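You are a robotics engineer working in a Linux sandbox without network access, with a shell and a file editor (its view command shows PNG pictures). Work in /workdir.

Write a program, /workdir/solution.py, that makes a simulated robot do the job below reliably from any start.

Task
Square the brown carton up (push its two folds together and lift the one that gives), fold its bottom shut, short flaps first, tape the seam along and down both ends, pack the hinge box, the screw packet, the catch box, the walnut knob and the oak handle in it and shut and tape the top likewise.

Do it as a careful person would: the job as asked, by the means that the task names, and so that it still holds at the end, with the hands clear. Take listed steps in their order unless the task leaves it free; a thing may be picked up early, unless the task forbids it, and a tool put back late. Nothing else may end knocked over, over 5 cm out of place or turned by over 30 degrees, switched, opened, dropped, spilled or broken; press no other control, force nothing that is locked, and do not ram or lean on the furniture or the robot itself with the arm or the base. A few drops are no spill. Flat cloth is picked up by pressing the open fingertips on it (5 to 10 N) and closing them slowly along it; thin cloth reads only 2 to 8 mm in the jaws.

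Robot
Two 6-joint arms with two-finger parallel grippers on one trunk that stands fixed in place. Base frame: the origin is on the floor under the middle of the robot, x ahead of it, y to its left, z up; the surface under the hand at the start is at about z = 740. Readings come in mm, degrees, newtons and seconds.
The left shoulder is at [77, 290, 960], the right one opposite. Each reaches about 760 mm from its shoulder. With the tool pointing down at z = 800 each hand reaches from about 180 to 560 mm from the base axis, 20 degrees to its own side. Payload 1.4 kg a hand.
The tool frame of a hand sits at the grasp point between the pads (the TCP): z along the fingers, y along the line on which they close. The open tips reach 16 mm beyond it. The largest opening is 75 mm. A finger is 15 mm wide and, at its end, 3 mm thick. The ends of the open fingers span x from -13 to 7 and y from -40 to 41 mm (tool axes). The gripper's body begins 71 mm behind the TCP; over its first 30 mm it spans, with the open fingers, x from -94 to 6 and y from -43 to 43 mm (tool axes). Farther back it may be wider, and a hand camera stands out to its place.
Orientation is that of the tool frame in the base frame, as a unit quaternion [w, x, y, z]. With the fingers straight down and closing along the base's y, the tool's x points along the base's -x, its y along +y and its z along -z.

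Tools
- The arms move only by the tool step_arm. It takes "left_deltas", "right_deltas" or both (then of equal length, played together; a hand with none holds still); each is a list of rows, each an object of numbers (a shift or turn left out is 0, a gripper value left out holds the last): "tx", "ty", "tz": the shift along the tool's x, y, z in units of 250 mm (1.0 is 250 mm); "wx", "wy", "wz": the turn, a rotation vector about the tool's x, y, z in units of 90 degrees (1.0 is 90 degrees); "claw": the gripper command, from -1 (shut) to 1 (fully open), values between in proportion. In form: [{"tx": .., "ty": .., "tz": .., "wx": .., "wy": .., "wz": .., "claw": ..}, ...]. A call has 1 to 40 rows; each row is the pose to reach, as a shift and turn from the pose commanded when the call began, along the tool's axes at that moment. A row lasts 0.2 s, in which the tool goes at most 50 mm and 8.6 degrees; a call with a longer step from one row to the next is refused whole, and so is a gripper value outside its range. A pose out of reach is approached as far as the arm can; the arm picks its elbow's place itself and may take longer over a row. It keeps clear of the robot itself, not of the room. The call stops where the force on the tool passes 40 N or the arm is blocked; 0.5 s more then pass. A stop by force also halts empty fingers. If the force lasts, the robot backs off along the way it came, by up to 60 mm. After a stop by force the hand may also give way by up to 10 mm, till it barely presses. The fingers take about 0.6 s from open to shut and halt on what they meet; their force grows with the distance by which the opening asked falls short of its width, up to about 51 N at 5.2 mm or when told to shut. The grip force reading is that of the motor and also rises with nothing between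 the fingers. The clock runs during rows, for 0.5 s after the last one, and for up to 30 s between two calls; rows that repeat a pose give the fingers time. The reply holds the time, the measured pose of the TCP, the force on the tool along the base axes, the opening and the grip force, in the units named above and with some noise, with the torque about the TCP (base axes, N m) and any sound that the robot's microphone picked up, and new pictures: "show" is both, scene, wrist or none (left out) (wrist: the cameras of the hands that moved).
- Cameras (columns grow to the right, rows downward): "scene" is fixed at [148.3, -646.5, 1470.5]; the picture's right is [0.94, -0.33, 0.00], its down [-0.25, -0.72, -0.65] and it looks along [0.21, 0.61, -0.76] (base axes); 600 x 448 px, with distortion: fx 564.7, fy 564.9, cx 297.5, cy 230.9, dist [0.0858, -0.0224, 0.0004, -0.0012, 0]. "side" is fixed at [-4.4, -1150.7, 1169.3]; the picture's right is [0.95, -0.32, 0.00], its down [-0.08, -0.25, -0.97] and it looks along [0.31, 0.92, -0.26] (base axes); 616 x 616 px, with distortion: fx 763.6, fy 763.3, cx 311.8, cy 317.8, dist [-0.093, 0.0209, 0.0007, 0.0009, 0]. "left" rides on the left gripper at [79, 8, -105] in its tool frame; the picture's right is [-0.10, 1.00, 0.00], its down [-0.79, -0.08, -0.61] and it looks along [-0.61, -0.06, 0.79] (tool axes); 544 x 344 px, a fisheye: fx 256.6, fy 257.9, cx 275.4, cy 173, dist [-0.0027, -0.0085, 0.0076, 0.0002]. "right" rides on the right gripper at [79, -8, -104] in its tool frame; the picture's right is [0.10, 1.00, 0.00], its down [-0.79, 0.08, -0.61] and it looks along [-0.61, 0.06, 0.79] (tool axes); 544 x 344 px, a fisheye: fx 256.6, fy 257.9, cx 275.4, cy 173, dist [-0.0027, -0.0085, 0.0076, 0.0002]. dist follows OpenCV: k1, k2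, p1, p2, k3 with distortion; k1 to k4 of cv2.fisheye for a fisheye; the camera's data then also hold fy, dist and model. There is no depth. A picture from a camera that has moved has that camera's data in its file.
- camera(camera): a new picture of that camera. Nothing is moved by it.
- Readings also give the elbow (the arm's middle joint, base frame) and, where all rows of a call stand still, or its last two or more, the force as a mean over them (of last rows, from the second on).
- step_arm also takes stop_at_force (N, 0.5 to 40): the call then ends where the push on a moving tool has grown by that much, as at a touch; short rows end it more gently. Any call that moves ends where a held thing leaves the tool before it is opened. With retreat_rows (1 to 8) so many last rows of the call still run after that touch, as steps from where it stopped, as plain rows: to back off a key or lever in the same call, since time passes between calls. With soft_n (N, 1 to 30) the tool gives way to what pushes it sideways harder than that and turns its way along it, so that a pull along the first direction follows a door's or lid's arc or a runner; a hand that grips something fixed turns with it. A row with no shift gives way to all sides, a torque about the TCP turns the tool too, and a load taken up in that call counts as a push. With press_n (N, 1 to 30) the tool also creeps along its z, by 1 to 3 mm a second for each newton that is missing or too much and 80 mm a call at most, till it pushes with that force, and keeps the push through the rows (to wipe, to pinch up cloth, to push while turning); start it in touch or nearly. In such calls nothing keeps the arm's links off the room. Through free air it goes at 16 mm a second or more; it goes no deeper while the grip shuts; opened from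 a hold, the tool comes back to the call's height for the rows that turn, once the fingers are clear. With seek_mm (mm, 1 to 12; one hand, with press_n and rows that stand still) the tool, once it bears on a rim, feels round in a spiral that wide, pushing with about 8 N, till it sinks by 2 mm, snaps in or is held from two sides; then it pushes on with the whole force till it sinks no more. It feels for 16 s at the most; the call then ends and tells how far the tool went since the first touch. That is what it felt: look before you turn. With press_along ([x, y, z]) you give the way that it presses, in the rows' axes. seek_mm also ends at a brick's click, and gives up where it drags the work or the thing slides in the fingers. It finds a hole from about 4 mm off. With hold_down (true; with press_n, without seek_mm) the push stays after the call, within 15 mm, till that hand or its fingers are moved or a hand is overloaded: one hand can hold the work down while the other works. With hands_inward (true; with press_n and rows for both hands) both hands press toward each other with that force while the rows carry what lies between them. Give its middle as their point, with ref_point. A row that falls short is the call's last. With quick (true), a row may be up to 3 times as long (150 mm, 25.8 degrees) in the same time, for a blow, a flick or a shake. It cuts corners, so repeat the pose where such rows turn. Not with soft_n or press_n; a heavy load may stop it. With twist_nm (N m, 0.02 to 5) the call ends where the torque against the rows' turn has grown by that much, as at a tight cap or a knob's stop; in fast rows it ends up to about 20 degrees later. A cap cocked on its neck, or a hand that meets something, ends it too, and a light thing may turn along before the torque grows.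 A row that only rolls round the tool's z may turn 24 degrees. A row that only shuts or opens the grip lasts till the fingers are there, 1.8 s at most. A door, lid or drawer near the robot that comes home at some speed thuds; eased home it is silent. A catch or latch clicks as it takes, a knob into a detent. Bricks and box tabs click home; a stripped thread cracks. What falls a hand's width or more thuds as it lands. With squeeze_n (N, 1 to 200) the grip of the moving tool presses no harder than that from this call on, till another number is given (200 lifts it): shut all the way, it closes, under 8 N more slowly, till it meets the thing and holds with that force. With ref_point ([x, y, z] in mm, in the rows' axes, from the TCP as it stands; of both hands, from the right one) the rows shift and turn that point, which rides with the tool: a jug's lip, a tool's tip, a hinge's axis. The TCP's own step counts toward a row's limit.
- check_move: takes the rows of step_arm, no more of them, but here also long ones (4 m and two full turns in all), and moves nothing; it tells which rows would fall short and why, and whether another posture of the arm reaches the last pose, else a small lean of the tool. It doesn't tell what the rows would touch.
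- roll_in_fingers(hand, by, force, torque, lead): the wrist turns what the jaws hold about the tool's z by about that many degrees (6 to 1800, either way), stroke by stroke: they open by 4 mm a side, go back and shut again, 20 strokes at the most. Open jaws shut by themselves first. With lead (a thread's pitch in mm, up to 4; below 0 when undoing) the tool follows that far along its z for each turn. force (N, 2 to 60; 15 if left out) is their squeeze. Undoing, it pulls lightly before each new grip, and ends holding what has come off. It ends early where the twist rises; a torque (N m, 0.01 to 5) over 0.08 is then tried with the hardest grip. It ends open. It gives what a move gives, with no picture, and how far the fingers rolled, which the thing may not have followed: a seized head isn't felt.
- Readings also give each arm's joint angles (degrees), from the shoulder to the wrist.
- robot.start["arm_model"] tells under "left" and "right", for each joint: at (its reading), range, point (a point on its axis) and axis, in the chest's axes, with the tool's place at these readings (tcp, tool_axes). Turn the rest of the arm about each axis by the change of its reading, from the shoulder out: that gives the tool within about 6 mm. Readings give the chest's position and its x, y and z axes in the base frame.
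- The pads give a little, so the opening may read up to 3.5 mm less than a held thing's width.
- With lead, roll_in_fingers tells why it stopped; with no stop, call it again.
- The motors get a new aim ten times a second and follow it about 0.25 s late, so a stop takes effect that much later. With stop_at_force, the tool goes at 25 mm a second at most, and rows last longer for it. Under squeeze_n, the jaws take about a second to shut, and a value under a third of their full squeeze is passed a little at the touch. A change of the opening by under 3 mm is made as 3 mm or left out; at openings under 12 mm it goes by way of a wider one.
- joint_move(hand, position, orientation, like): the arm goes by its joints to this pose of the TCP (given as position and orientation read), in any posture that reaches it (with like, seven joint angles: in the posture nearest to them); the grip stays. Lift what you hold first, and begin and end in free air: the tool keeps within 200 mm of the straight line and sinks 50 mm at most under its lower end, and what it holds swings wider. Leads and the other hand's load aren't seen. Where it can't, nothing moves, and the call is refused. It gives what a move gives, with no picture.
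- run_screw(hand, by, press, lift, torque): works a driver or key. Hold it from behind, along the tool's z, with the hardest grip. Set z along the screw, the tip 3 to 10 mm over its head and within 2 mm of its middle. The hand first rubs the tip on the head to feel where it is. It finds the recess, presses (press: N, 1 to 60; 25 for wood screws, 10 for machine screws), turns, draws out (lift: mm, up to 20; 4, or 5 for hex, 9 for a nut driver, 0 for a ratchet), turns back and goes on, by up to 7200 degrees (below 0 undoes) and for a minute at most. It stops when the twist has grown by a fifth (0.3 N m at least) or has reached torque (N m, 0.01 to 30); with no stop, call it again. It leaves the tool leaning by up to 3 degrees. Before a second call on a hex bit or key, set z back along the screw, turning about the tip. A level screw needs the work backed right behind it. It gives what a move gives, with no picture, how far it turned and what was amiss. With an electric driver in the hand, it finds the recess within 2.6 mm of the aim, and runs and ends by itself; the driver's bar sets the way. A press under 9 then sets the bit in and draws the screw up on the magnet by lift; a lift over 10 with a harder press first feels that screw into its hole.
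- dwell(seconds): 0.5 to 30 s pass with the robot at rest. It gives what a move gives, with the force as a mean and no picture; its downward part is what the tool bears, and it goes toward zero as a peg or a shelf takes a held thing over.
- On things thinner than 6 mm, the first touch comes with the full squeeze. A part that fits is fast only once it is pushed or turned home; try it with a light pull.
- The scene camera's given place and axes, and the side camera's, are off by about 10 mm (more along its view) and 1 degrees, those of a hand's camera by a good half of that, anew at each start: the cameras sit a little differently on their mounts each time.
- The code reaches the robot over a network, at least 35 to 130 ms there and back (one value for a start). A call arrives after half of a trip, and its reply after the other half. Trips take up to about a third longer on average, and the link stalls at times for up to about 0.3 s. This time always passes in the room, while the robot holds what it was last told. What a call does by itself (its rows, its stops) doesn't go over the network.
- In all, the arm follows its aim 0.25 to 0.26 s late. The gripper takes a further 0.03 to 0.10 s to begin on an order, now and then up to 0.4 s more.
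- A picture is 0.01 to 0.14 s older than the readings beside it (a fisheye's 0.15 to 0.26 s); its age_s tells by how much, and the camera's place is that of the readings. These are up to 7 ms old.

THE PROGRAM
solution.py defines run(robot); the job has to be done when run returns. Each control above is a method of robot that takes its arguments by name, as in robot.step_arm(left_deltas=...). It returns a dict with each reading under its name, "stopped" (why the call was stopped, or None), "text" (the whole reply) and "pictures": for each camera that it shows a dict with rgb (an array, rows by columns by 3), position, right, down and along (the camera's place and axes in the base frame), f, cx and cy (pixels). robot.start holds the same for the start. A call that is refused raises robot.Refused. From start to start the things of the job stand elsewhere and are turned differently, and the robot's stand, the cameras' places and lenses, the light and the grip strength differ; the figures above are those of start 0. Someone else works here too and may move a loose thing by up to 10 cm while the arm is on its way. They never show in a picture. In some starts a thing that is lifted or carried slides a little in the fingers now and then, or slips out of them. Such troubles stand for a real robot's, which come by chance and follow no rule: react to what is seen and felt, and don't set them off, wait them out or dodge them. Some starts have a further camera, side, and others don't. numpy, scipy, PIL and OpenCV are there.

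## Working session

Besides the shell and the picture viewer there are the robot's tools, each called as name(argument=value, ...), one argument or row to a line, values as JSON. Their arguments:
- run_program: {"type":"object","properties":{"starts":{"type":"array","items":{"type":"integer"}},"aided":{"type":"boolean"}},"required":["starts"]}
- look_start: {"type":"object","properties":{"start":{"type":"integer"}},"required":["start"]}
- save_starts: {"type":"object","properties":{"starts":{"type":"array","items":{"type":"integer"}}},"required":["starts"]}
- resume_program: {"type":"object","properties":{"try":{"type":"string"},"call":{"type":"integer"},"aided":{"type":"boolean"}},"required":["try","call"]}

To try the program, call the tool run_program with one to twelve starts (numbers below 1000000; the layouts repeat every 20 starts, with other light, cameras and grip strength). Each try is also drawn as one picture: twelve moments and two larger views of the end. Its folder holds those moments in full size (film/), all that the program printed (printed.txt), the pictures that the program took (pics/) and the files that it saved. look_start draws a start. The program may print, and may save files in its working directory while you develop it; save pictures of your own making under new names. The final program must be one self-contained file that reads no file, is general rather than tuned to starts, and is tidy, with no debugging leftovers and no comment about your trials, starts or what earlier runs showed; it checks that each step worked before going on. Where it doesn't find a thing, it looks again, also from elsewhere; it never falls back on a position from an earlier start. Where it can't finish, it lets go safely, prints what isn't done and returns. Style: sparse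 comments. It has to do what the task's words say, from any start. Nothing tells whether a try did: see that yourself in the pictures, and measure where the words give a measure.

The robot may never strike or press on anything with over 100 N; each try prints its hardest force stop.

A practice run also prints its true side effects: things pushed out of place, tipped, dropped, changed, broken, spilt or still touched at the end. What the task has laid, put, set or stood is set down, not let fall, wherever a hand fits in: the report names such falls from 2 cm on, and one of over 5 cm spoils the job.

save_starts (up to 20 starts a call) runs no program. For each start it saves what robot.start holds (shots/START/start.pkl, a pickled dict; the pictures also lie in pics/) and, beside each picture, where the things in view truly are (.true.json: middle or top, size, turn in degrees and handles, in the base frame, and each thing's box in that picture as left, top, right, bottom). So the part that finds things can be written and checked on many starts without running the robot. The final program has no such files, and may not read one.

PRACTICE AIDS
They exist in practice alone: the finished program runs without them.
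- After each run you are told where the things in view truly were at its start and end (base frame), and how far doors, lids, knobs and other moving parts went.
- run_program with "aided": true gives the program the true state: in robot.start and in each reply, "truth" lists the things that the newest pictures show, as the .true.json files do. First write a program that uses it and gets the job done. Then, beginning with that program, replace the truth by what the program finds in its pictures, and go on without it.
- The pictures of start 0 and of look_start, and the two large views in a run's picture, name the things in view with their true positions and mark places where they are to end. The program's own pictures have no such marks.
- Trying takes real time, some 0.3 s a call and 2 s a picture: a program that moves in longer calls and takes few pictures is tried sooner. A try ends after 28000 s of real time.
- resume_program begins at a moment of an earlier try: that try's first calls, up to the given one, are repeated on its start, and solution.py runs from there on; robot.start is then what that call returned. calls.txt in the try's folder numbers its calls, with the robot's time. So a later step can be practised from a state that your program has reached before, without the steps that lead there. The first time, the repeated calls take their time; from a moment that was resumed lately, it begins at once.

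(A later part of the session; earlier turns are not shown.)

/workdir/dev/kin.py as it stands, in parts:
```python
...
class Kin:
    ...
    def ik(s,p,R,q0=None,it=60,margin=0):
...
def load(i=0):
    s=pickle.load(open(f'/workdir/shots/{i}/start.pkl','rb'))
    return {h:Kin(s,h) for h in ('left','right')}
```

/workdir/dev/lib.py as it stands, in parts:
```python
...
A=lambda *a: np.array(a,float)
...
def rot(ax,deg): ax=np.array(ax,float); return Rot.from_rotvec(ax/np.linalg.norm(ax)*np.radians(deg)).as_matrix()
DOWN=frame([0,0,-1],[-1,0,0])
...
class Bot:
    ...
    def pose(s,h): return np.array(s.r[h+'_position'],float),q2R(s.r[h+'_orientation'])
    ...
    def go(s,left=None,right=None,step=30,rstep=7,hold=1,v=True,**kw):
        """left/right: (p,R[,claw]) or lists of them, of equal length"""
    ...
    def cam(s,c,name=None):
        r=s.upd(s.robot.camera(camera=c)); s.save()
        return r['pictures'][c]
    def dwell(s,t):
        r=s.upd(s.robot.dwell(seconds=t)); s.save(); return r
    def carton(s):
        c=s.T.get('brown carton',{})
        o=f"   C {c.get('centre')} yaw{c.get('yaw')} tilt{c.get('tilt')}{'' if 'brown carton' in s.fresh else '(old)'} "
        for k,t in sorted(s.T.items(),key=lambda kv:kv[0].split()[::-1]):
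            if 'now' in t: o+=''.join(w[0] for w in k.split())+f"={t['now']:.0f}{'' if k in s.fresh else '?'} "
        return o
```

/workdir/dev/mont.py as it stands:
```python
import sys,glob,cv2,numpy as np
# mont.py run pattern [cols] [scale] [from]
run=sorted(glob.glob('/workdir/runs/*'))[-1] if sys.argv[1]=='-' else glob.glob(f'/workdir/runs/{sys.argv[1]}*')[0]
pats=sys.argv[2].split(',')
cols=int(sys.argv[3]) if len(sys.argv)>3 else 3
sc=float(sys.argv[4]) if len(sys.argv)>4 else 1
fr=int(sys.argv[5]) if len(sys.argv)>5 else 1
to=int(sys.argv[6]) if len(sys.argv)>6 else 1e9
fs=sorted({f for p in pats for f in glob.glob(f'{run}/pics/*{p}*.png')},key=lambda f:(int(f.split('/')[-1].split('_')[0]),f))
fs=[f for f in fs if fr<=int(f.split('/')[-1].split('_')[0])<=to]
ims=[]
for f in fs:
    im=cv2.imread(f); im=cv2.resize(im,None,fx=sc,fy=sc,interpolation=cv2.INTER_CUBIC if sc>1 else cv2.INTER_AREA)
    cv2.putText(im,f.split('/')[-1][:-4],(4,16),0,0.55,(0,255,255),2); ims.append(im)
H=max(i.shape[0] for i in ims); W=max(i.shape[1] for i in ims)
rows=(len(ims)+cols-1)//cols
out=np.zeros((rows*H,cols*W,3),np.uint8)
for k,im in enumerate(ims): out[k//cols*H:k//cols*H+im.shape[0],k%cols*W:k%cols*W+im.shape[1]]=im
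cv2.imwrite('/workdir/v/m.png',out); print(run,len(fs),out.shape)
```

View /workdir/v/m.png

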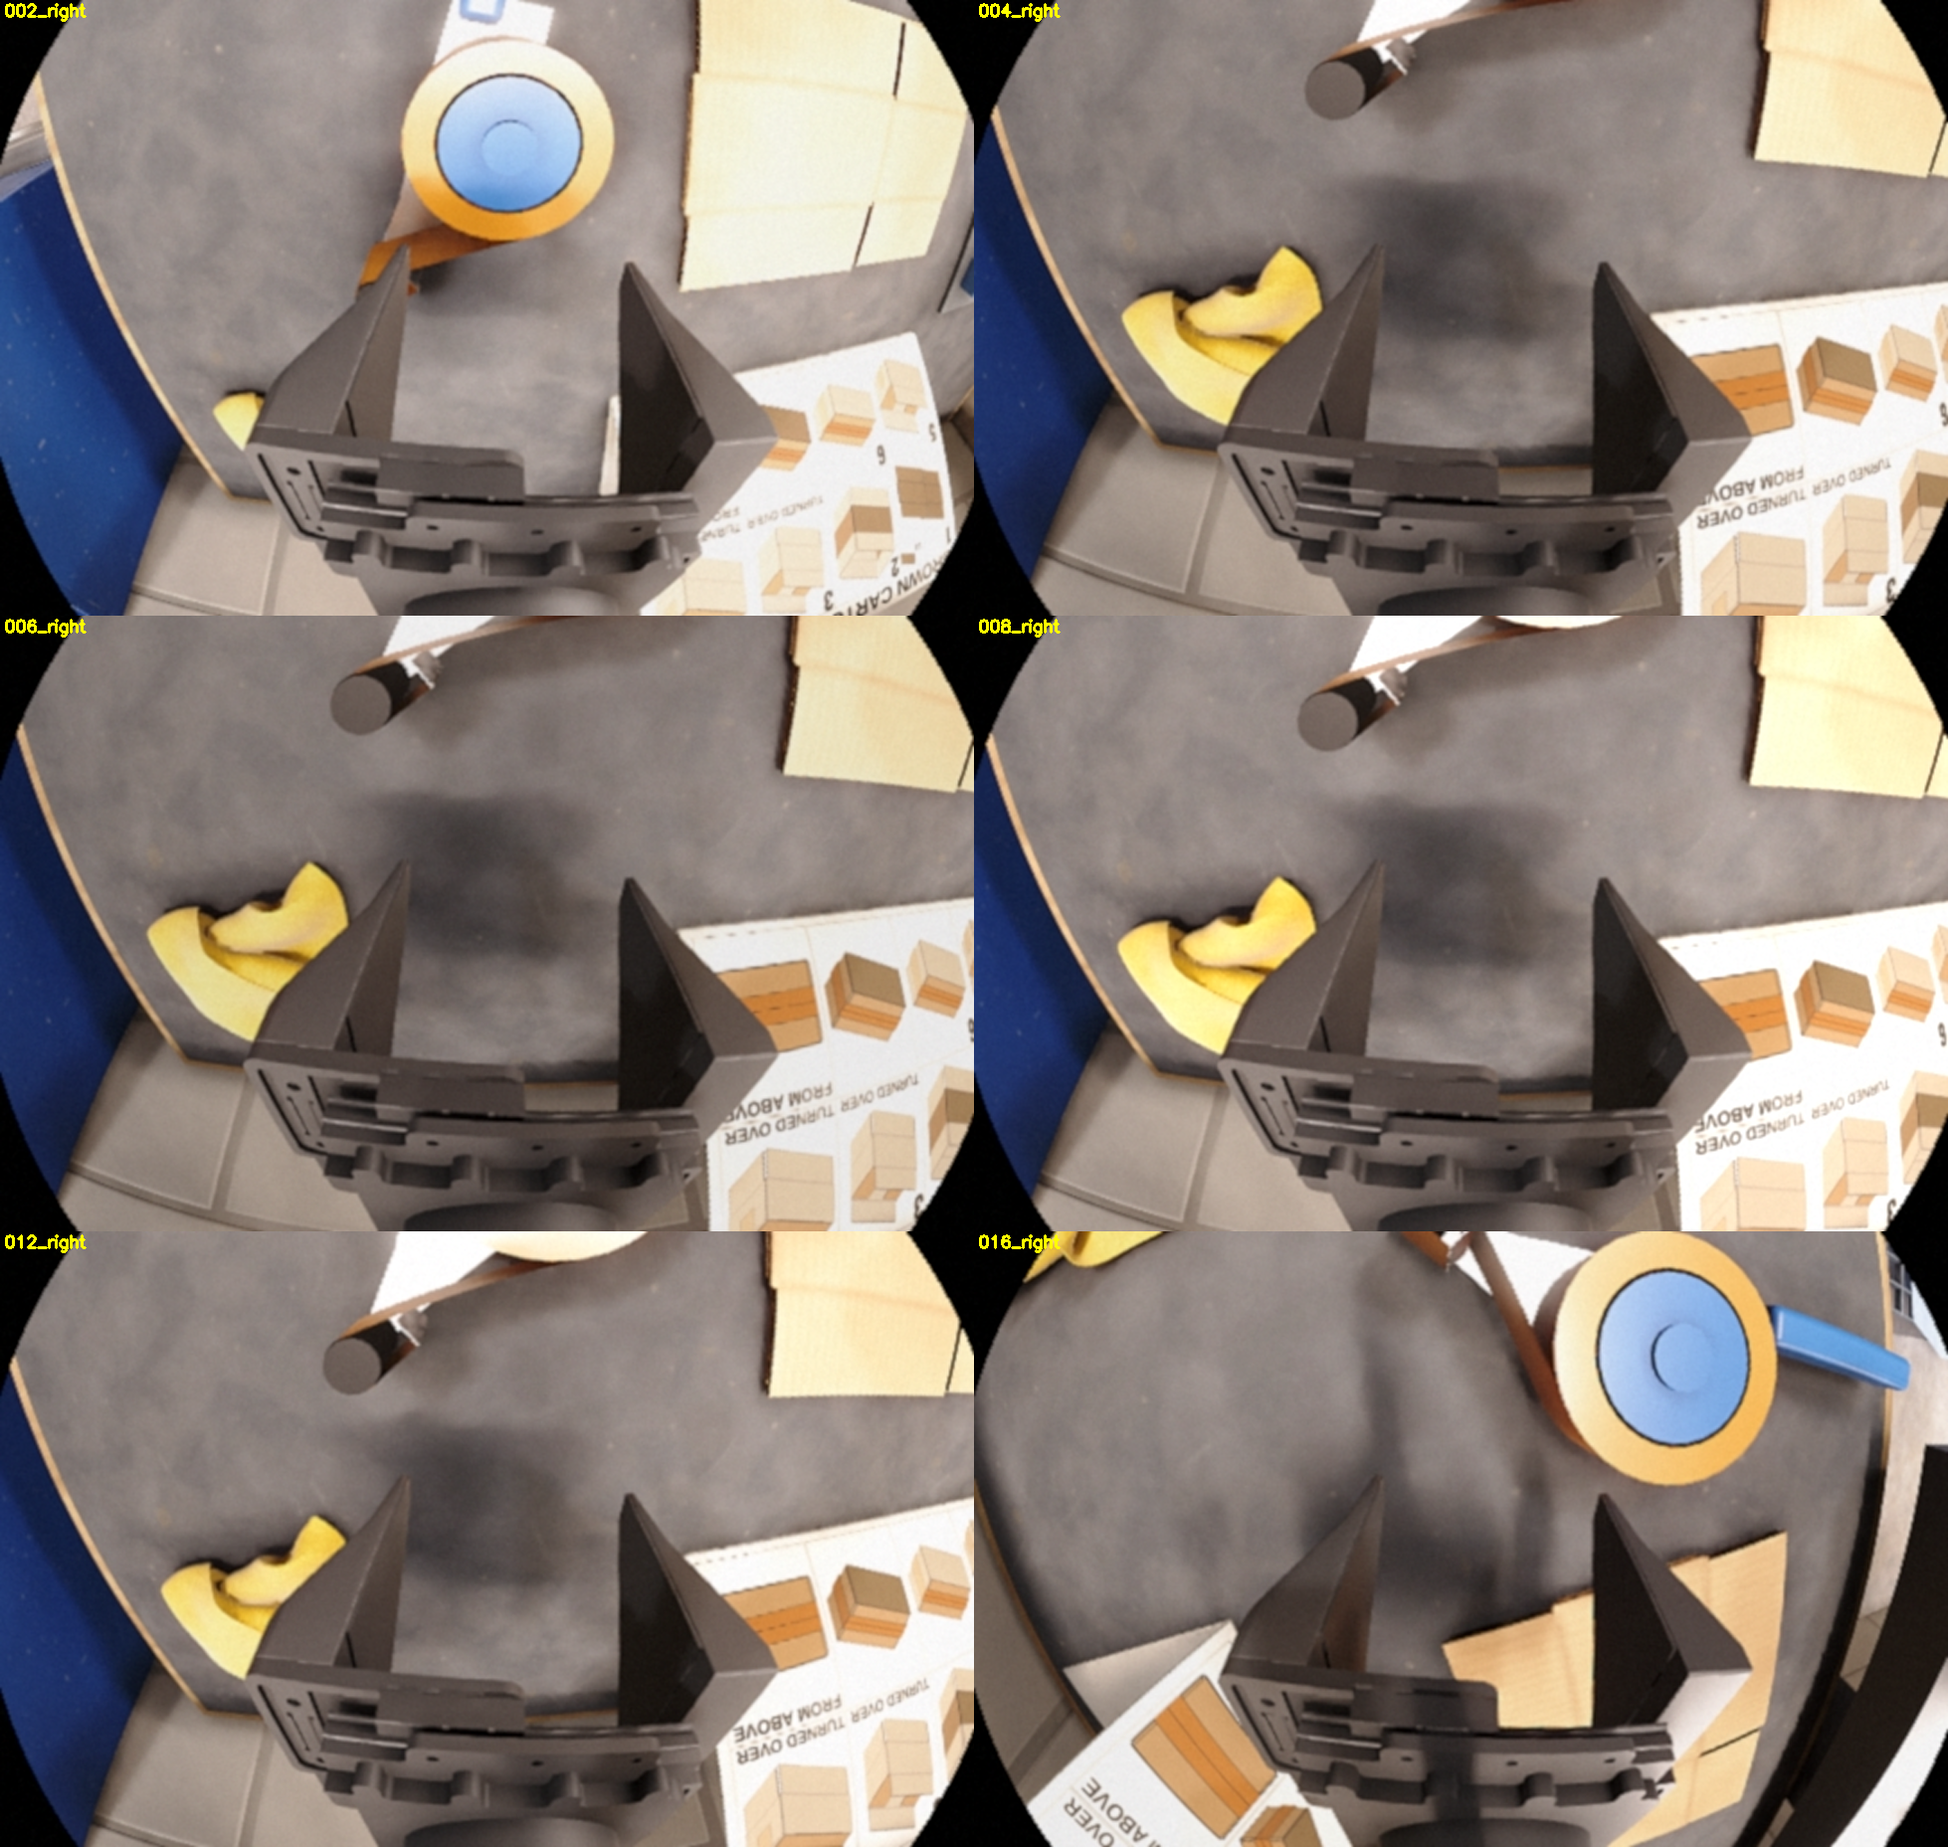

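```bash
cd /workdir; cat > dev/vis.py <<'EOF'
import numpy as np, cv2, json, pickle
def project(c,P):
    P=np.asarray(P,float); d=P-np.asarray(c['position'])
    x,y,z=d@np.asarray(c['right']),d@np.asarray(c['down']),d@np.asarray(c['along'])
    k=c['dist']
    if c['model']=='fisheye':
        r=np.hypot(x,y)+1e-9; th=np.arctan2(r,z); t2=th*th
        s=th*(1+t2*(k[0]+t2*(k[1]+t2*(k[2]+t2*k[3]))))/r
        u,v=x*s,y*s; ok=th<1.3
    else:
        ok=z>1; z=np.where(ok,z,1); a,b=x/z,y/z; r2=a*a+b*b; ok&=r2<0.9
        g=1+r2*(k[0]+r2*(k[1]+r2*k[4]))
        u=a*g+2*k[2]*a*b+k[3]*(r2+2*a*a); v=b*g+k[2]*(r2+2*b*b)+2*k[3]*a*b
    uv=np.stack([c['f']*u+c['cx'],c['fy']*v+c['cy']],-1)
    return np.where(ok[...,None],uv,-1e4)
def ray(c,uv):
    uv=np.asarray(uv,float); sh=uv.shape[:-1]; p=uv.reshape(-1,1,2)
    K=np.array([[c['f'],0,c['cx']],[0,c['fy'],c['cy']],[0,0,1]])
    if c['model']=='fisheye':
        m=(p[:,0]-[c['cx'],c['cy']])/[c['f'],c['fy']]; rd=np.linalg.norm(m,axis=1)+1e-12; th=rd.copy(); k=c['dist']
        for _ in range(6): t2=th*th; th=rd/(1+t2*(k[0]+t2*(k[1]+t2*(k[2]+t2*k[3]))))
        d=np.c_[m/rd[:,None]*np.sin(th)[:,None],np.cos(th)]
    else:
        m=cv2.undistortPoints(p,K,np.array(c['dist'],float))[:,0]; d=np.c_[m,np.ones(len(m))]
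    d=d@np.array([c['right'],c['down'],c['along']]); d/=np.linalg.norm(d,axis=1)[:,None]
    return d.reshape(*sh,3)
def onplane(c,uv,z):
    d=ray(c,uv); o=np.asarray(c['position']); return o+d*((z-o[2])/d[...,2])[...,None]
def ortho(c,z=740,xr=(0,900),yr=(-750,550),res=2):
    xs=np.arange(xr[1],xr[0],-res); ys=np.arange(yr[1],yr[0],-res)
    P=np.stack(np.broadcast_arrays(xs[:,None],ys[None,:],z),-1).astype(float)
    uv=project(c,P).astype(np.float32)
    return cv2.remap(c['rgb'],uv[...,0],uv[...,1],cv2.INTER_LINEAR)
def loadpic(path):
    c=json.load(open(path[:-4]+'.json')); c['rgb']=cv2.imread(path)[...,::-1].copy(); return c
EOF
python3 -c "
import sys; sys.path.insert(0,'dev')
from vis import *
ims=[]
for i in range(20):
    s=pickle.load(open(f'shots/{i}/start.pkl','rb'))['pictures']
    a=ortho(s['scene'],res=3); b=ortho(s['right'],res=3); c=ortho(s['side'],res=3)
    o=np.where(a.sum(2,keepdims=True)>0,a,np.where(c.sum(2,keepdims=True)>0,c,b))
    o=np.ascontiguousarray(b[...,::-1]) if 0 else np.ascontiguousarray(o[...,::-1])
    for x in range(0,900,100): cv2.line(o,(0,int((900-x)/3)),(5000,int((900-x)/3)),(0,160,0),1)
    for y in (300,0,-300): cv2.line(o,(int((550-y)/3),0),(int((550-y)/3),500),(0,160,0),1)
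    cv2.putText(o,str(i),(4,20),0,0.7,(0,255,255),2); ims.append(o)
cv2.imwrite('v/a.png',np.vstack([np.hstack(ims[r*4:r*4+4]) for r in range(5)]))
"
```

```text
(no output)
```

View /workdir/v/a.png

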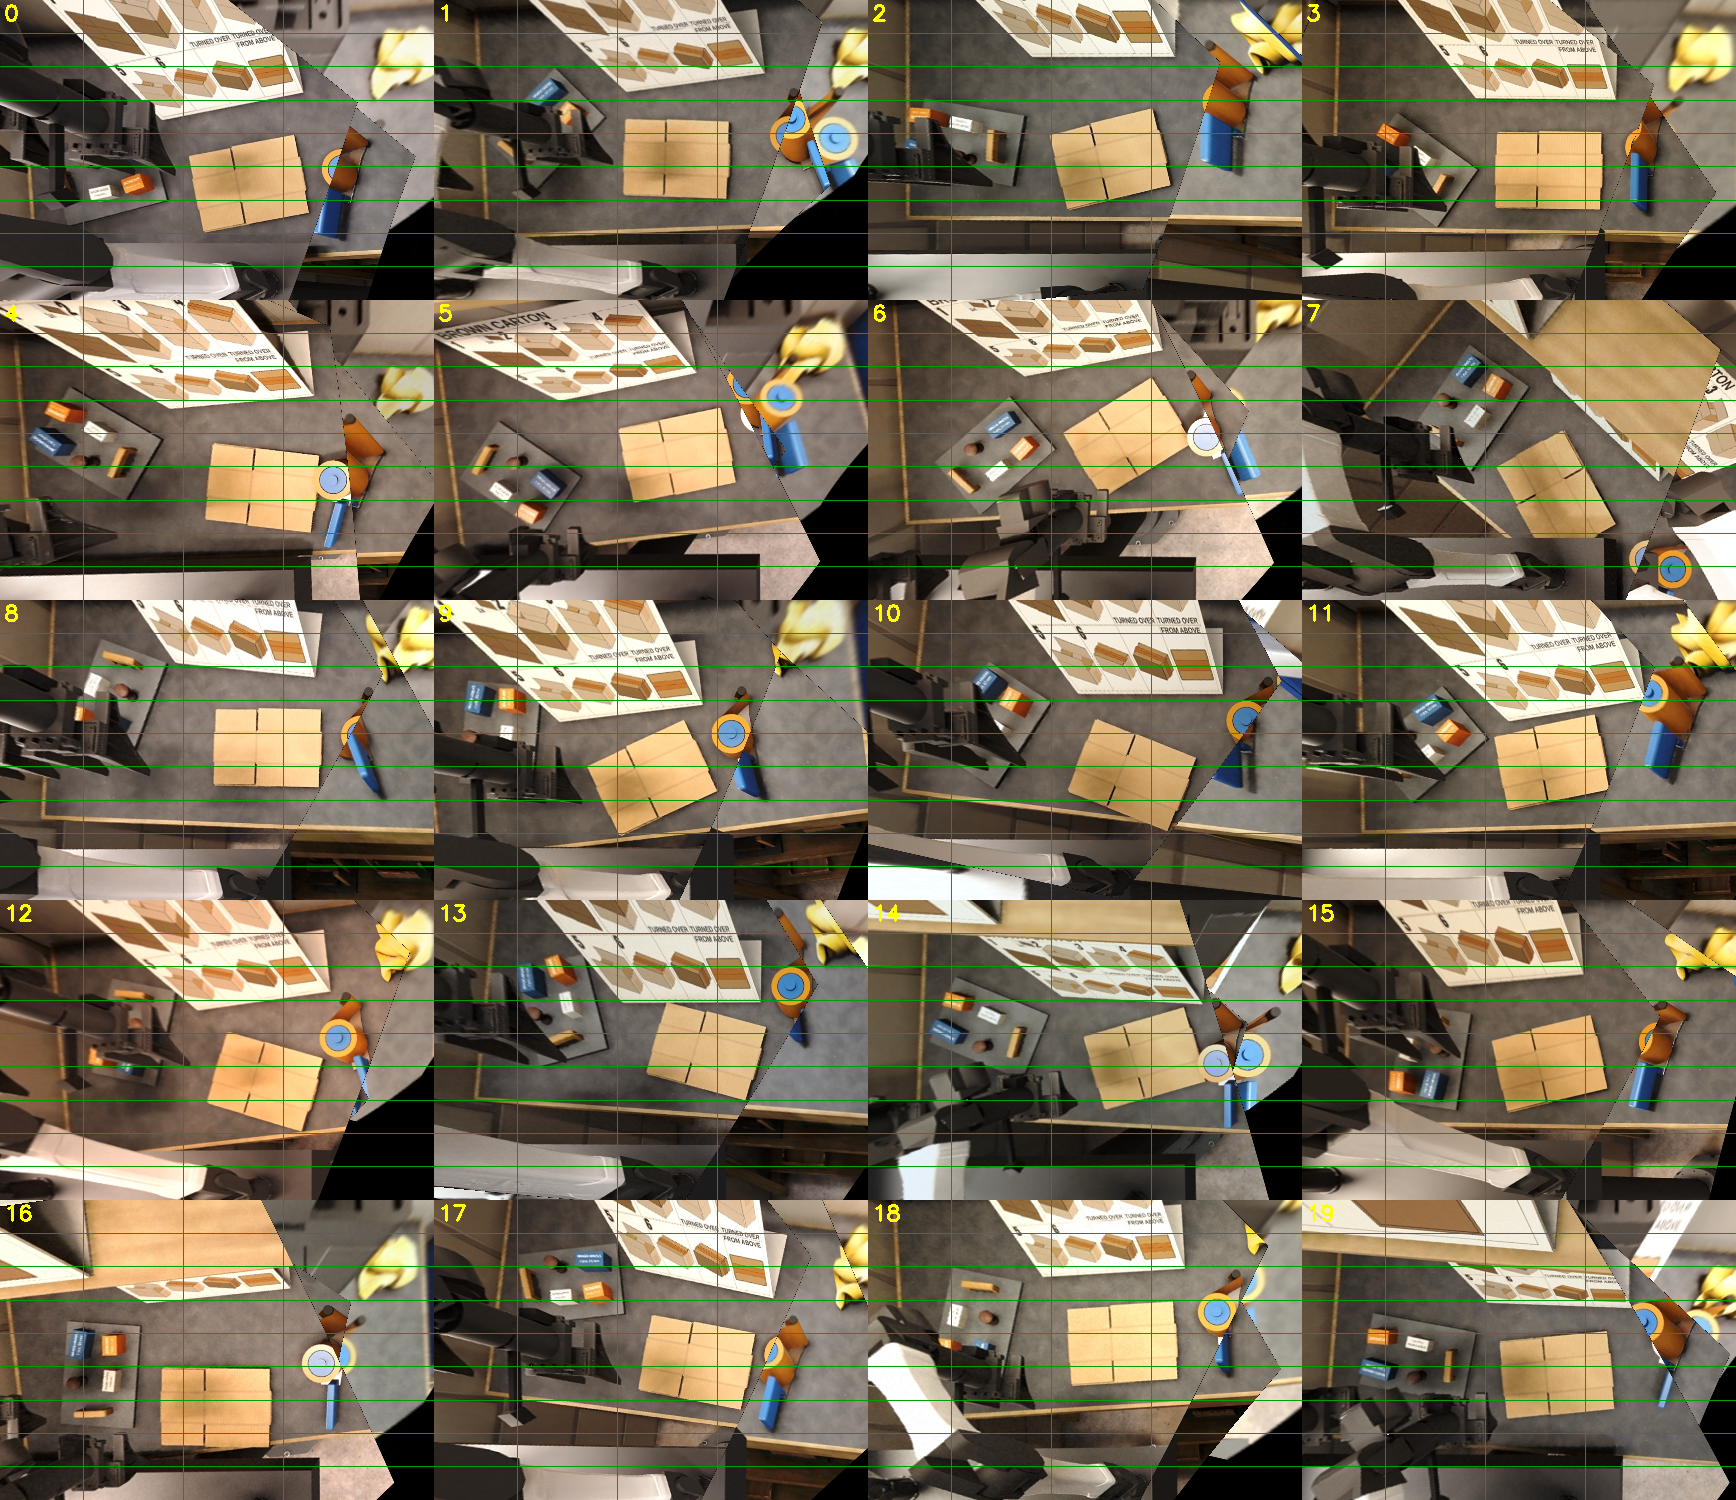

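```bash
cd /workdir; cat >> dev/lib.py <<'EOF'
def lean(az,tilt,roll=0):
    """tool z leans by tilt from straight down toward azimuth az; at roll 0 tool x points back (camera underneath)"""
    return rot(Z,az)@rot(Y,-tilt)@DOWN@rot(Z,roll)
def tcp(tip,R): return np.array(tip,float)-16*R[:,2]
EOF
cat > solution.py <<'EOF'
import sys; sys.path.insert(0,'/workdir/dev')
from lib import *
def run(robot):
    b=Bot(robot)
    c=b.T['brown carton']; C=A(*c['centre'][:2],740); yaw=c['yaw']
    u=rot(Z,yaw)@X; v=np.cross(Z,u)
    P=lambda a,bb,z: C+a*u+bb*v+z*Z
    RL=lean(yaw,35); RR=lean(yaw+180,15,90)
    print(b.kin['left'].ik(tcp(P(-105,0,2),RL),RL), b.kin['right'].ik(tcp(P(235,0,2),RR),RR))
    b.go(left=(tcp(P(-112,0,60),RL),RL,0),right=(tcp(P(240,0,60),RR),RR,0))
    b.go(left=(tcp(P(-112,0,-10),RL),RL,0),step=5,stop_at_force=6)
    b.go(right=(tcp(P(240,0,-10),RR),RR,0),step=5,stop_at_force=6)
    for k in ('left','right','side'): b.cam(k)
    print(b.carton())
EOF
```

```text
(no output)
```

run_program(
  starts=[0],
  aided=true,
)

```text
start 0: the program ran to its end; ended at 10 s after 6 calls; force stops 0; side effects: none; picture: runs/004_start0/film.png
truly, at the start (base frame, mm): brown carton middle [326.0, -127.0, 742.0], turned -79.0 degrees; hinge box middle [421.0, 144.0, 761.0], turned -81.0 degrees; brown carton inside top [284.0, -135.0, 808.0], turned -79.0 degrees; screw packet middle [331.0, 116.0, 763.0], turned -70.0 degrees; catch box middle [307.0, 216.0, 759.0], turned -77.0 degrees; walnut knob middle [395.0, 251.0, 765.0], turned -165.0 degrees; oak handle middle [327.0, 321.0, 760.0], turned -159.0 degrees; fittings board middle [354.0, 220.0, 744.0], turned -165.0 degrees; brown carton left wall middle [320.0, -97.0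, 748.0], turned to 2.0 degrees (shut 90.0, open 0.0); brown carton left bottom flap middle [244.0, -112.0, 748.0], turned to 0.0 degrees (shut 90.0, open 0.0); brown carton front bottom flap middle [246.0, -142.0, 742.0], turned to 0.0 degrees (shut 90.0, open 0.0); brown carton back wall middle [349.0, -255.0, 750.0], turned to 178.0 degrees (shut 90.0, open 0.0); brown carton back bottom flap middle [269.0, -270.0, 750.0], turned to 0.0 degrees (shut 90.0, open 0.0); brown carton left top flap middle [396.0, -83.0, 748.0], turned to 0.0 degrees (shut 90.0, open 0.0); brown carton front top flap middle [406.0, -112.0, 742.0], turned to 0.0 degrees (shut 90.0, open 0.0); brown carton right wall middle [355.0, -285.0, 744.0], turned to 2.0 degrees (shut 90.0, open 0.0)
truly, at the end (base frame, mm): brown carton middle [326.0, -127.0, 742.0], turned -79.0 degrees; hinge box middle [421.0, 144.0, 761.0], turned -81.0 degrees; brown carton inside top [284.0, -135.0, 808.0], turned -79.0 degrees; screw packet middle [331.0, 116.0, 763.0], turned -70.0 degrees; catch box middle [307.0, 216.0, 759.0], turned -77.0 degrees; walnut knob middle [395.0, 251.0, 765.0], turned -165.0 degrees; oak handle middle [327.0, 321.0, 760.0], turned -159.0 degrees; brown carton right wall middle [355.0, -285.0, 744.0], turned to 2.0 degrees (shut 90.0, open 0.0); brown carton left wall middle [320.0, -97.0, 748.0], turned to 2.0 degrees (shut 90.0, open 0.0); brown carton right top flap middle [431.0, -270.0, 744.0], turned to -0.0 degrees (shut 90.0, open 0.0); brown carton back wall middle [349.0, -255.0, 750.0], turned to 178.0 degrees (shut 90.0, open 0.0); blue tape gun middle [329.0, -476.0, 769.0], turned -7.0 degrees; brown carton right bottom flap middle [279.0, -299.0, 744.0],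 turned to -0.0 degrees (shut 90.0, open 0.0); brown carton left top flap middle [396.0, -83.0, 748.0], turned to 0.0 degrees (shut 90.0, open 0.0); brown carton back top flap middle [429.0, -240.0, 750.0], turned to 0.0 degrees (shut 90.0, open 0.0); brown carton left bottom flap middle [244.0, -112.0, 748.0], turned to 0.0 degrees (shut 90.0, open 0.0)
truly, parts that move: brown carton left wall turns from 90 (shut) to 0 (open) degrees: 2 at the start, 2 to 2 on the way, 2 at the end; brown carton left bottom flap turns from 90 (shut) to 0 (open) degrees: 0 at the start, 0 to 0 on the way, 0 at the end; brown carton front bottom flap turns from 90 (shut) to 0 (open) degrees: 0 at the start, 0 to 0 on the way, 0 at the end; brown carton back wall turns from 90 (shut) to 0 (open) degrees: 178 at the start, 178 to 178 on the way, 178 at the end; brown carton back bottom flap turns from 90 (shut) to 0 (open) degrees: 0 at the start, 0 to 0 on the way, 0 at the end; brown carton left top flap turns from 90 (shut) to 0 (open) degrees: 0 at the start, 0 to 0 on the way, 0 at the end; brown carton front top flap turns from 90 (shut) to 0 (open) degrees: 0 at the start, 0 to 0 on the way, 0 at the end; brown carton right wall turns from 90 (shut) to 0 (open) degrees: 2 at the start, 2 to 2 on the way, 2 at the end
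(array([ 47.8,  32.1, 125.7,  -8.6,  72.7, -26.4]), np.float64(0.005496860584655411)) (array([-14.7,  41.4, 103.8,  41.5,  76.5, -26.5]), np.float64(0.03738293229457269))
1 go l p[303.8  -9.1 813.3] e[ 0.9 -1.1  0.2] er[-0.1 -0.   0.2] F[-0.8  0.7 -0.2] o0.0 g36.4 q[ 47  21 124   4  73 -27] | r p[ 372.1 -367.1  816.4] e[-0.5 -0.4  0.9] er[-0.3 -0.2 -0.1] F[ 0.5 -0.4  1.2] o0.0 g36.8 q[-15  34 100  52  77 -27] 
2 go l p[302.6  -7.8 766.2] e[-0.3  0.2 23.1] er[-0.1  0.1  0.2] F[ 1.2 -0.6  2.5] o0.0 g36.5 q[ 47  29 127  -7  72 -27] stopped in row 12 (left hand): the force on the tool changed by as much as was asked; the commanded pose now lies on the row's line, as far along as the tool got
3 go r p[ 371.6 -366.8  753.7] e[-1.  -0.1  8.2] er[-0.2 -0.1 -0. ] F[0.3 0.3 2.8] o0.0 g36.5 q[-15  42 104  41  77 -27] stopped in row 15 (right hand): the force on the tool changed by as much as was asked; the commanded pose now lies on the row's line, as far along as the tool got
   C [326.0, -127.0, 742.0] yaw-79.0 tilt0 bbf=0? fbf=0? lbf=0 rbf=-0 btf=0 ftf=0? ltf=0 rtf=-0 bw=178 lw=2 rw=2
```

```bash
cd /workdir; python3 dev/mont.py - right,left,side 2 1.5
```

```text
/workdir/runs/004_start0 3 (1848, 1848, 3)
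```

View /workdir/v/m.png

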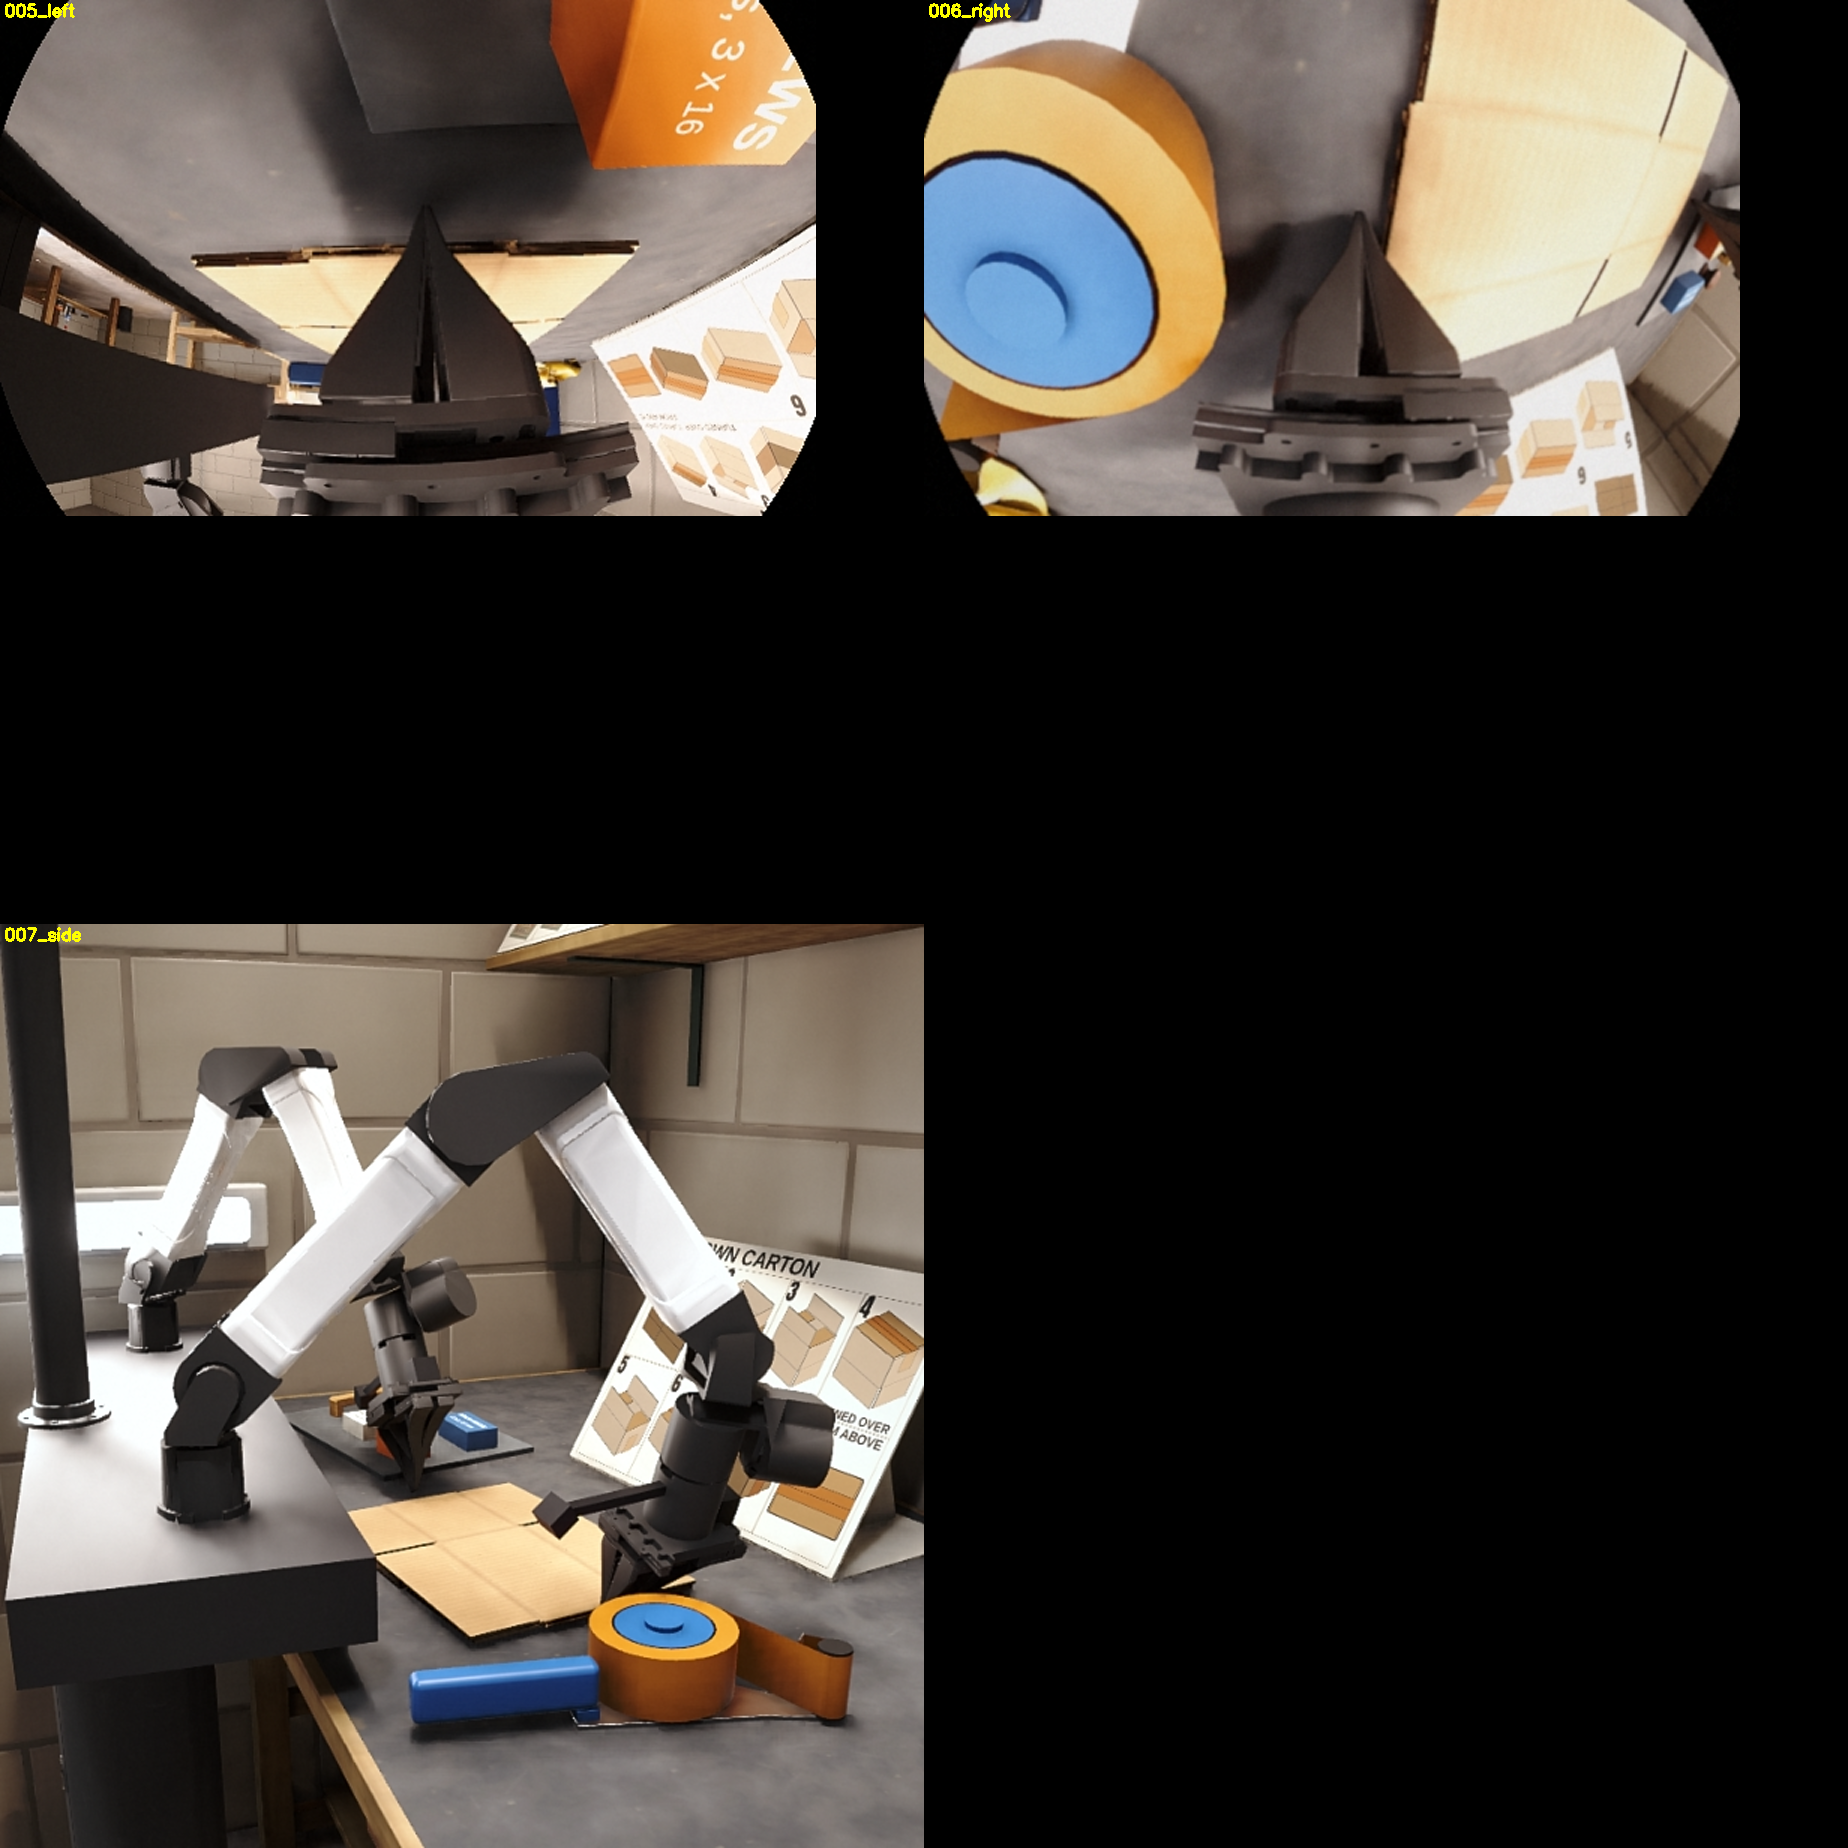

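```bash
cd /workdir; cat > solution.py <<'EOF'
import sys; sys.path.insert(0,'/workdir/dev')
from lib import *
def run(robot):
    b=Bot(robot)
    c=b.T['brown carton']; C=A(*c['centre'][:2],740); yaw=c['yaw']
    u=rot(Z,yaw)@X; v=np.cross(Z,u)
    P=lambda a,bb,z: C+a*u+bb*v+z*Z
    RL=lean(yaw,25,-80); RR=lean(yaw+180,20,90)
    b.go(left=(tcp(P(-112,0,60),RL),RL,0),right=(tcp(P(240,0,60),RR),RR,0))
    b.go(left=(tcp(P(-112,0,-10),RL),RL,0),step=5,stop_at_force=6)
    b.go(right=(tcp(P(240,0,-10),RR),RR,0),step=5,stop_at_force=6)
    zl=b.pose('left')[0][2]+16*RL[2,2]-740; zr=b.pose('right')[0][2]+16*RR[2,2]-740
    print(zl,zr)
    b.go(left=(tcp(P(-97,0,zl+1),RL),RL,0),right=(tcp(P(230,0,zr+2),RR),RR,0),step=5)
    b.go(right=(tcp(P(200,0,zr+2),RR),RR,0),step=3,stop_at_force=8)
    b.cam('side');b.cam('right'); print(b.carton())
    p=b.pose('right')[0]+16*RR[:,2]; u0=(p-C)@u; print(u0)
    for angs in ([5,10,15],[20,30,40],[50,60,70],[80,90,100]):
        b.go(right=[(tcp(P(u0-128*(1-np.cos(np.radians(a))),0,zr+2+128*np.sin(np.radians(a))),RR),RR) for a in angs],step=8)
        b.cam('side'); print(b.carton())
    b.go(right=(tcp(P(240,0,180),RR),RR,0),step=10)
    b.cam('side'); print(b.carton())
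    b.dwell(10)
    b.cam('side'); print(b.carton())
EOF
```

```text
(no output)
```

run_program(
  starts=[0],
  aided=true,
)

```text
start 0: the program ran to its end; ended at 39 s after 19 calls; force stops 0; side effects: none; picture: runs/005_start0/film.png
truly, at the start (base frame, mm): brown carton middle [326.0, -127.0, 742.0], turned -79.0 degrees; hinge box middle [421.0, 144.0, 761.0], turned -81.0 degrees; brown carton inside top [284.0, -135.0, 808.0], turned -79.0 degrees; screw packet middle [331.0, 116.0, 763.0], turned -70.0 degrees; catch box middle [307.0, 216.0, 759.0], turned -77.0 degrees; walnut knob middle [395.0, 251.0, 765.0], turned -165.0 degrees; oak handle middle [327.0, 321.0, 760.0], turned -159.0 degrees; fittings board middle [354.0, 220.0, 744.0], turned -165.0 degrees; brown carton left wall middle [320.0, -97.0, 748.0], turned to 2.0 degrees (shut 90.0, open 0.0); brown carton left bottom flap middle [244.0, -112.0, 748.0], turned to 0.0 degrees (shut 90.0, open 0.0); brown carton front bottom flap middle [246.0, -142.0, 742.0], turned to 0.0 degrees (shut 90.0, open 0.0); brown carton back wall middle [349.0, -255.0, 750.0], turned to 178.0 degrees (shut 90.0, open 0.0); brown carton back bottom flap middle [269.0, -270.0, 750.0], turned to 0.0 degrees (shut 90.0, open 0.0); brown carton left top flap middle [396.0, -83.0, 748.0], turned to 0.0 degrees (shut 90.0, open 0.0); brown carton front top flap middle [406.0, -112.0, 742.0], turned to 0.0 degrees (shut 90.0, open 0.0); brown carton right wall middle [355.0, -285.0, 744.0], turned to 2.0 degrees (shut 90.0, open 0.0)
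truly, at the end (base frame, mm): brown carton middle [313.0, -84.0, 742.0], turned -79.0 degrees; hinge box middle [421.0, 144.0, 761.0], turned -81.0 degrees; brown carton inside top [272.0, -92.0, 809.0], turned -79.0 degrees; screw packet middle [331.0, 116.0, 763.0], turned -70.0 degrees; catch box middle [307.0, 216.0, 759.0], turned -77.0 degrees; walnut knob middle [395.0, 251.0, 765.0], turned -165.0 degrees; oak handle middle [327.0, 321.0, 760.0], turned -159.0 degrees; brown carton left wall middle [308.0, -55.0, 748.0], turned to 2.0 degrees (shut 90.0, open 0.0); brown carton left top flap middle [384.0, -40.0, 748.0], turned to 0.2 degrees (shut 90.0, open 0.0); brown carton left bottom flap middle [232.0, -69.0, 748.0], turned to 0.2 degrees (shut 90.0, open 0.0); brown carton front top flap middle [393.0, -69.0, 742.0], turned to -0.0 degrees (shut 90.0, open 0.0); brown carton front bottom flap middle [233.0, -99.0, 742.0], turned to -0.0 degrees (shut 90.0, open 0.0); blue tape gun middle [329.0, -476.0, 769.0], turned -7.0 degrees; fittings board middle [354.0, 220.0, 744.0], turned -165.0 degrees; brown carton right wall middle [343.0, -242.0, 744.0], turned to 2.0 degrees (shut 90.0, open 0.0); brown carton back wall middle [337.0, -212.0, 750.0], turned to 178.0 degrees (shut 90.0, open 0.0)
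truly, parts that move: brown carton left wall turns from 90 (shut) to 0 (open) degrees: 2 at the start, 2 to 2.1 on the way, 2 at the end; brown carton left bottom flap turns from 90 (shut) to 0 (open) degrees: 0 at the start, 0 to 0.2 on the way, 0.2 at the end; brown carton front bottom flap turns from 90 (shut) to 0 (open) degrees: 0 at the start, 0 to 0 on the way, -0 at the end; brown carton back wall turns from 90 (shut) to 0 (open) degrees: 178 at the start, 178 to 178 on the way, 178 at the end; brown carton back bottom flap turns from 90 (shut) to 0 (open) degrees: 0 at the start, 0 to 0 on the way, 0 at the end; brown carton left top flap turns from 90 (shut) to 0 (open) degrees: 0 at the start, 0 to 0.2 on the way, 0.2 at the end; brown carton front top flap turns from 90 (shut) to 0 (open) degrees: 0 at the start, 0 to 0 on the way, -0 at the end; brown carton right wall turns from 90 (shut) to 0 (open) degrees: 2 at the start, 2 to 2 on the way, 2 at the end
 117   7  75  45] stopped in row 13 (left hand): the force on the tool changed by as much as was asked; the commanded pose now lies on the row's line, as far along as the tool got
3 go r p[ 373.3 -367.2  752.4] e[0.5 0.8 7.4] er[-0.3 -0.2 -0.1] F[ 1.4 -1.4  2.8] o0.0 g36.2 q[-17  45 100  45  73 -30] stopped in row 15 (right hand): the force on the tool changed by as much as was asked; the commanded pose now lies on the row's line, as far along as the tool got
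7.899075407413534 -2.635081932574508
4 go l p[305.  -25.1 764.5] e[-1.2  0.   1.1] er[-0.4  0.1 -0.2] F[-1.7  1.2 -0.4] o0.0 g36.6 q[ 43  37 114   8  75  46] | r p[ 370.5 -359.5  753.2] e[-0.4 -1.4 -1.2] er[-0.3 -0.2  0.1] F[ 0.5  0.  -0.6] o0.0 g36.3 q[-16  44 102  44  72 -29] 
5 go r p[ 369.4 -342.3  753. ] e[  4.2 -13.6  -1.4] er[-2.9 -1.4  1.3] F[-1.4  1.5  0.9] o0.0 g36.5 q[-13  41 106  40  74 -26] stopped in row 11 (right hand): the force on the tool changed by as much as was asked; the commanded pose now lies on the row's line, as far along as the tool got
   C [323.0, -113.0, 742.0] yaw-79.0 tilt0 bbf=0? fbf=0? lbf=0 rbf=-0 btf=0 ftf=0 ltf=0 rtf=-0 bw=178 lw=2 rw=2 
214.1531207024134
8 go r p[ 367.6 -340.6  785.8] e[ 0.5 -2.3 -1.7] er[-0.3 -0.4  0.2] F[ 1.2 -1.2 -0.9] o0.0 g36.5 q[-14  38 103  47  72 -26] 
   C [322.0, -113.0, 751.0] yaw-79.0 tilt6 bbf=0? fbf=0? lbf=0 rbf=-0 btf=0 ftf=0 ltf=0 rtf=-0 bw=178 lw=2 rw=2 
10 go r p[ 368.7 -323.2  833.3] e[  6.5 -10.   -3.4] er[-2.4 -1.6  1.1] F[ 1.2 -5.4  0.6] o0.0 g36.3 q[-10  30 103  53  74 -23] 
   C [323.0, -105.0, 765.0] yaw-79.0 tilt14 bbf=0? fbf=0? lbf=0 rbf=-0 btf=0 ftf=0 ltf=0 rtf=-0 bw=178 lw=2 rw=2 
12 go r p[ 371.7 -300.4  866.9] e[ 19.9 -40.5  -7.8] er[-11.   -5.3   3. ] F[  4.1 -16.7   4.9] o0.0 g36.0 q[ -2  22 104  53  81 -17] 
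   C [323.0, -97.0, 775.0] yaw-78.0 tilt20 bbf=0? fbf=0? lbf=0 rbf=-0 btf=0 ftf=0 ltf=0 rtf=-0 bw=178 lw=2 rw=2 
14 go r p[ 371.2 -266.9  875. ] e[ 32.  -71.8  -5.5] er[-20.4  -9.    4.7] F[  7.8 -29.   11.9] o0.0 g35.8 q[  8  19 107  51  91  -8] 
   C [317.0, -76.0, 777.0] yaw-76.0 tilt22 bbf=0? fbf=0? lbf=0 rbf=-0 btf=0 ftf=0 ltf=0 rtf=-0 bw=178 lw=2 rw=2 
16 go r p[ 372.3 -367.7  935.9] e[-0.5  0.3  0.9] er[ 0.4 -0.1 -0.4] F[-2.1  0.4 -0.4] o0.0 g36.1 q[-18  29  81  80  72 -30] 
   C [313.0, -84.0, 742.0] yaw-79.0 tilt0 bbf=0? fbf=-0 lbf=0 rbf=-0? btf=0? ftf=-0 ltf=0 rtf=-0? bw=178 lw=2 rw=2 
   C [313.0, -84.0, 742.0] yaw-79.0 tilt0 bbf=0? fbf=-0 lbf=0 rbf=-0? btf=0? ftf=-0 ltf=0 rtf=-0? bw=178 lw=2 rw=2
```

```bash
cd /workdir; python3 dev/mont.py - right,left,side 4 0.7
```

```text
/workdir/runs/005_start0 8 (862, 1724, 3)
```

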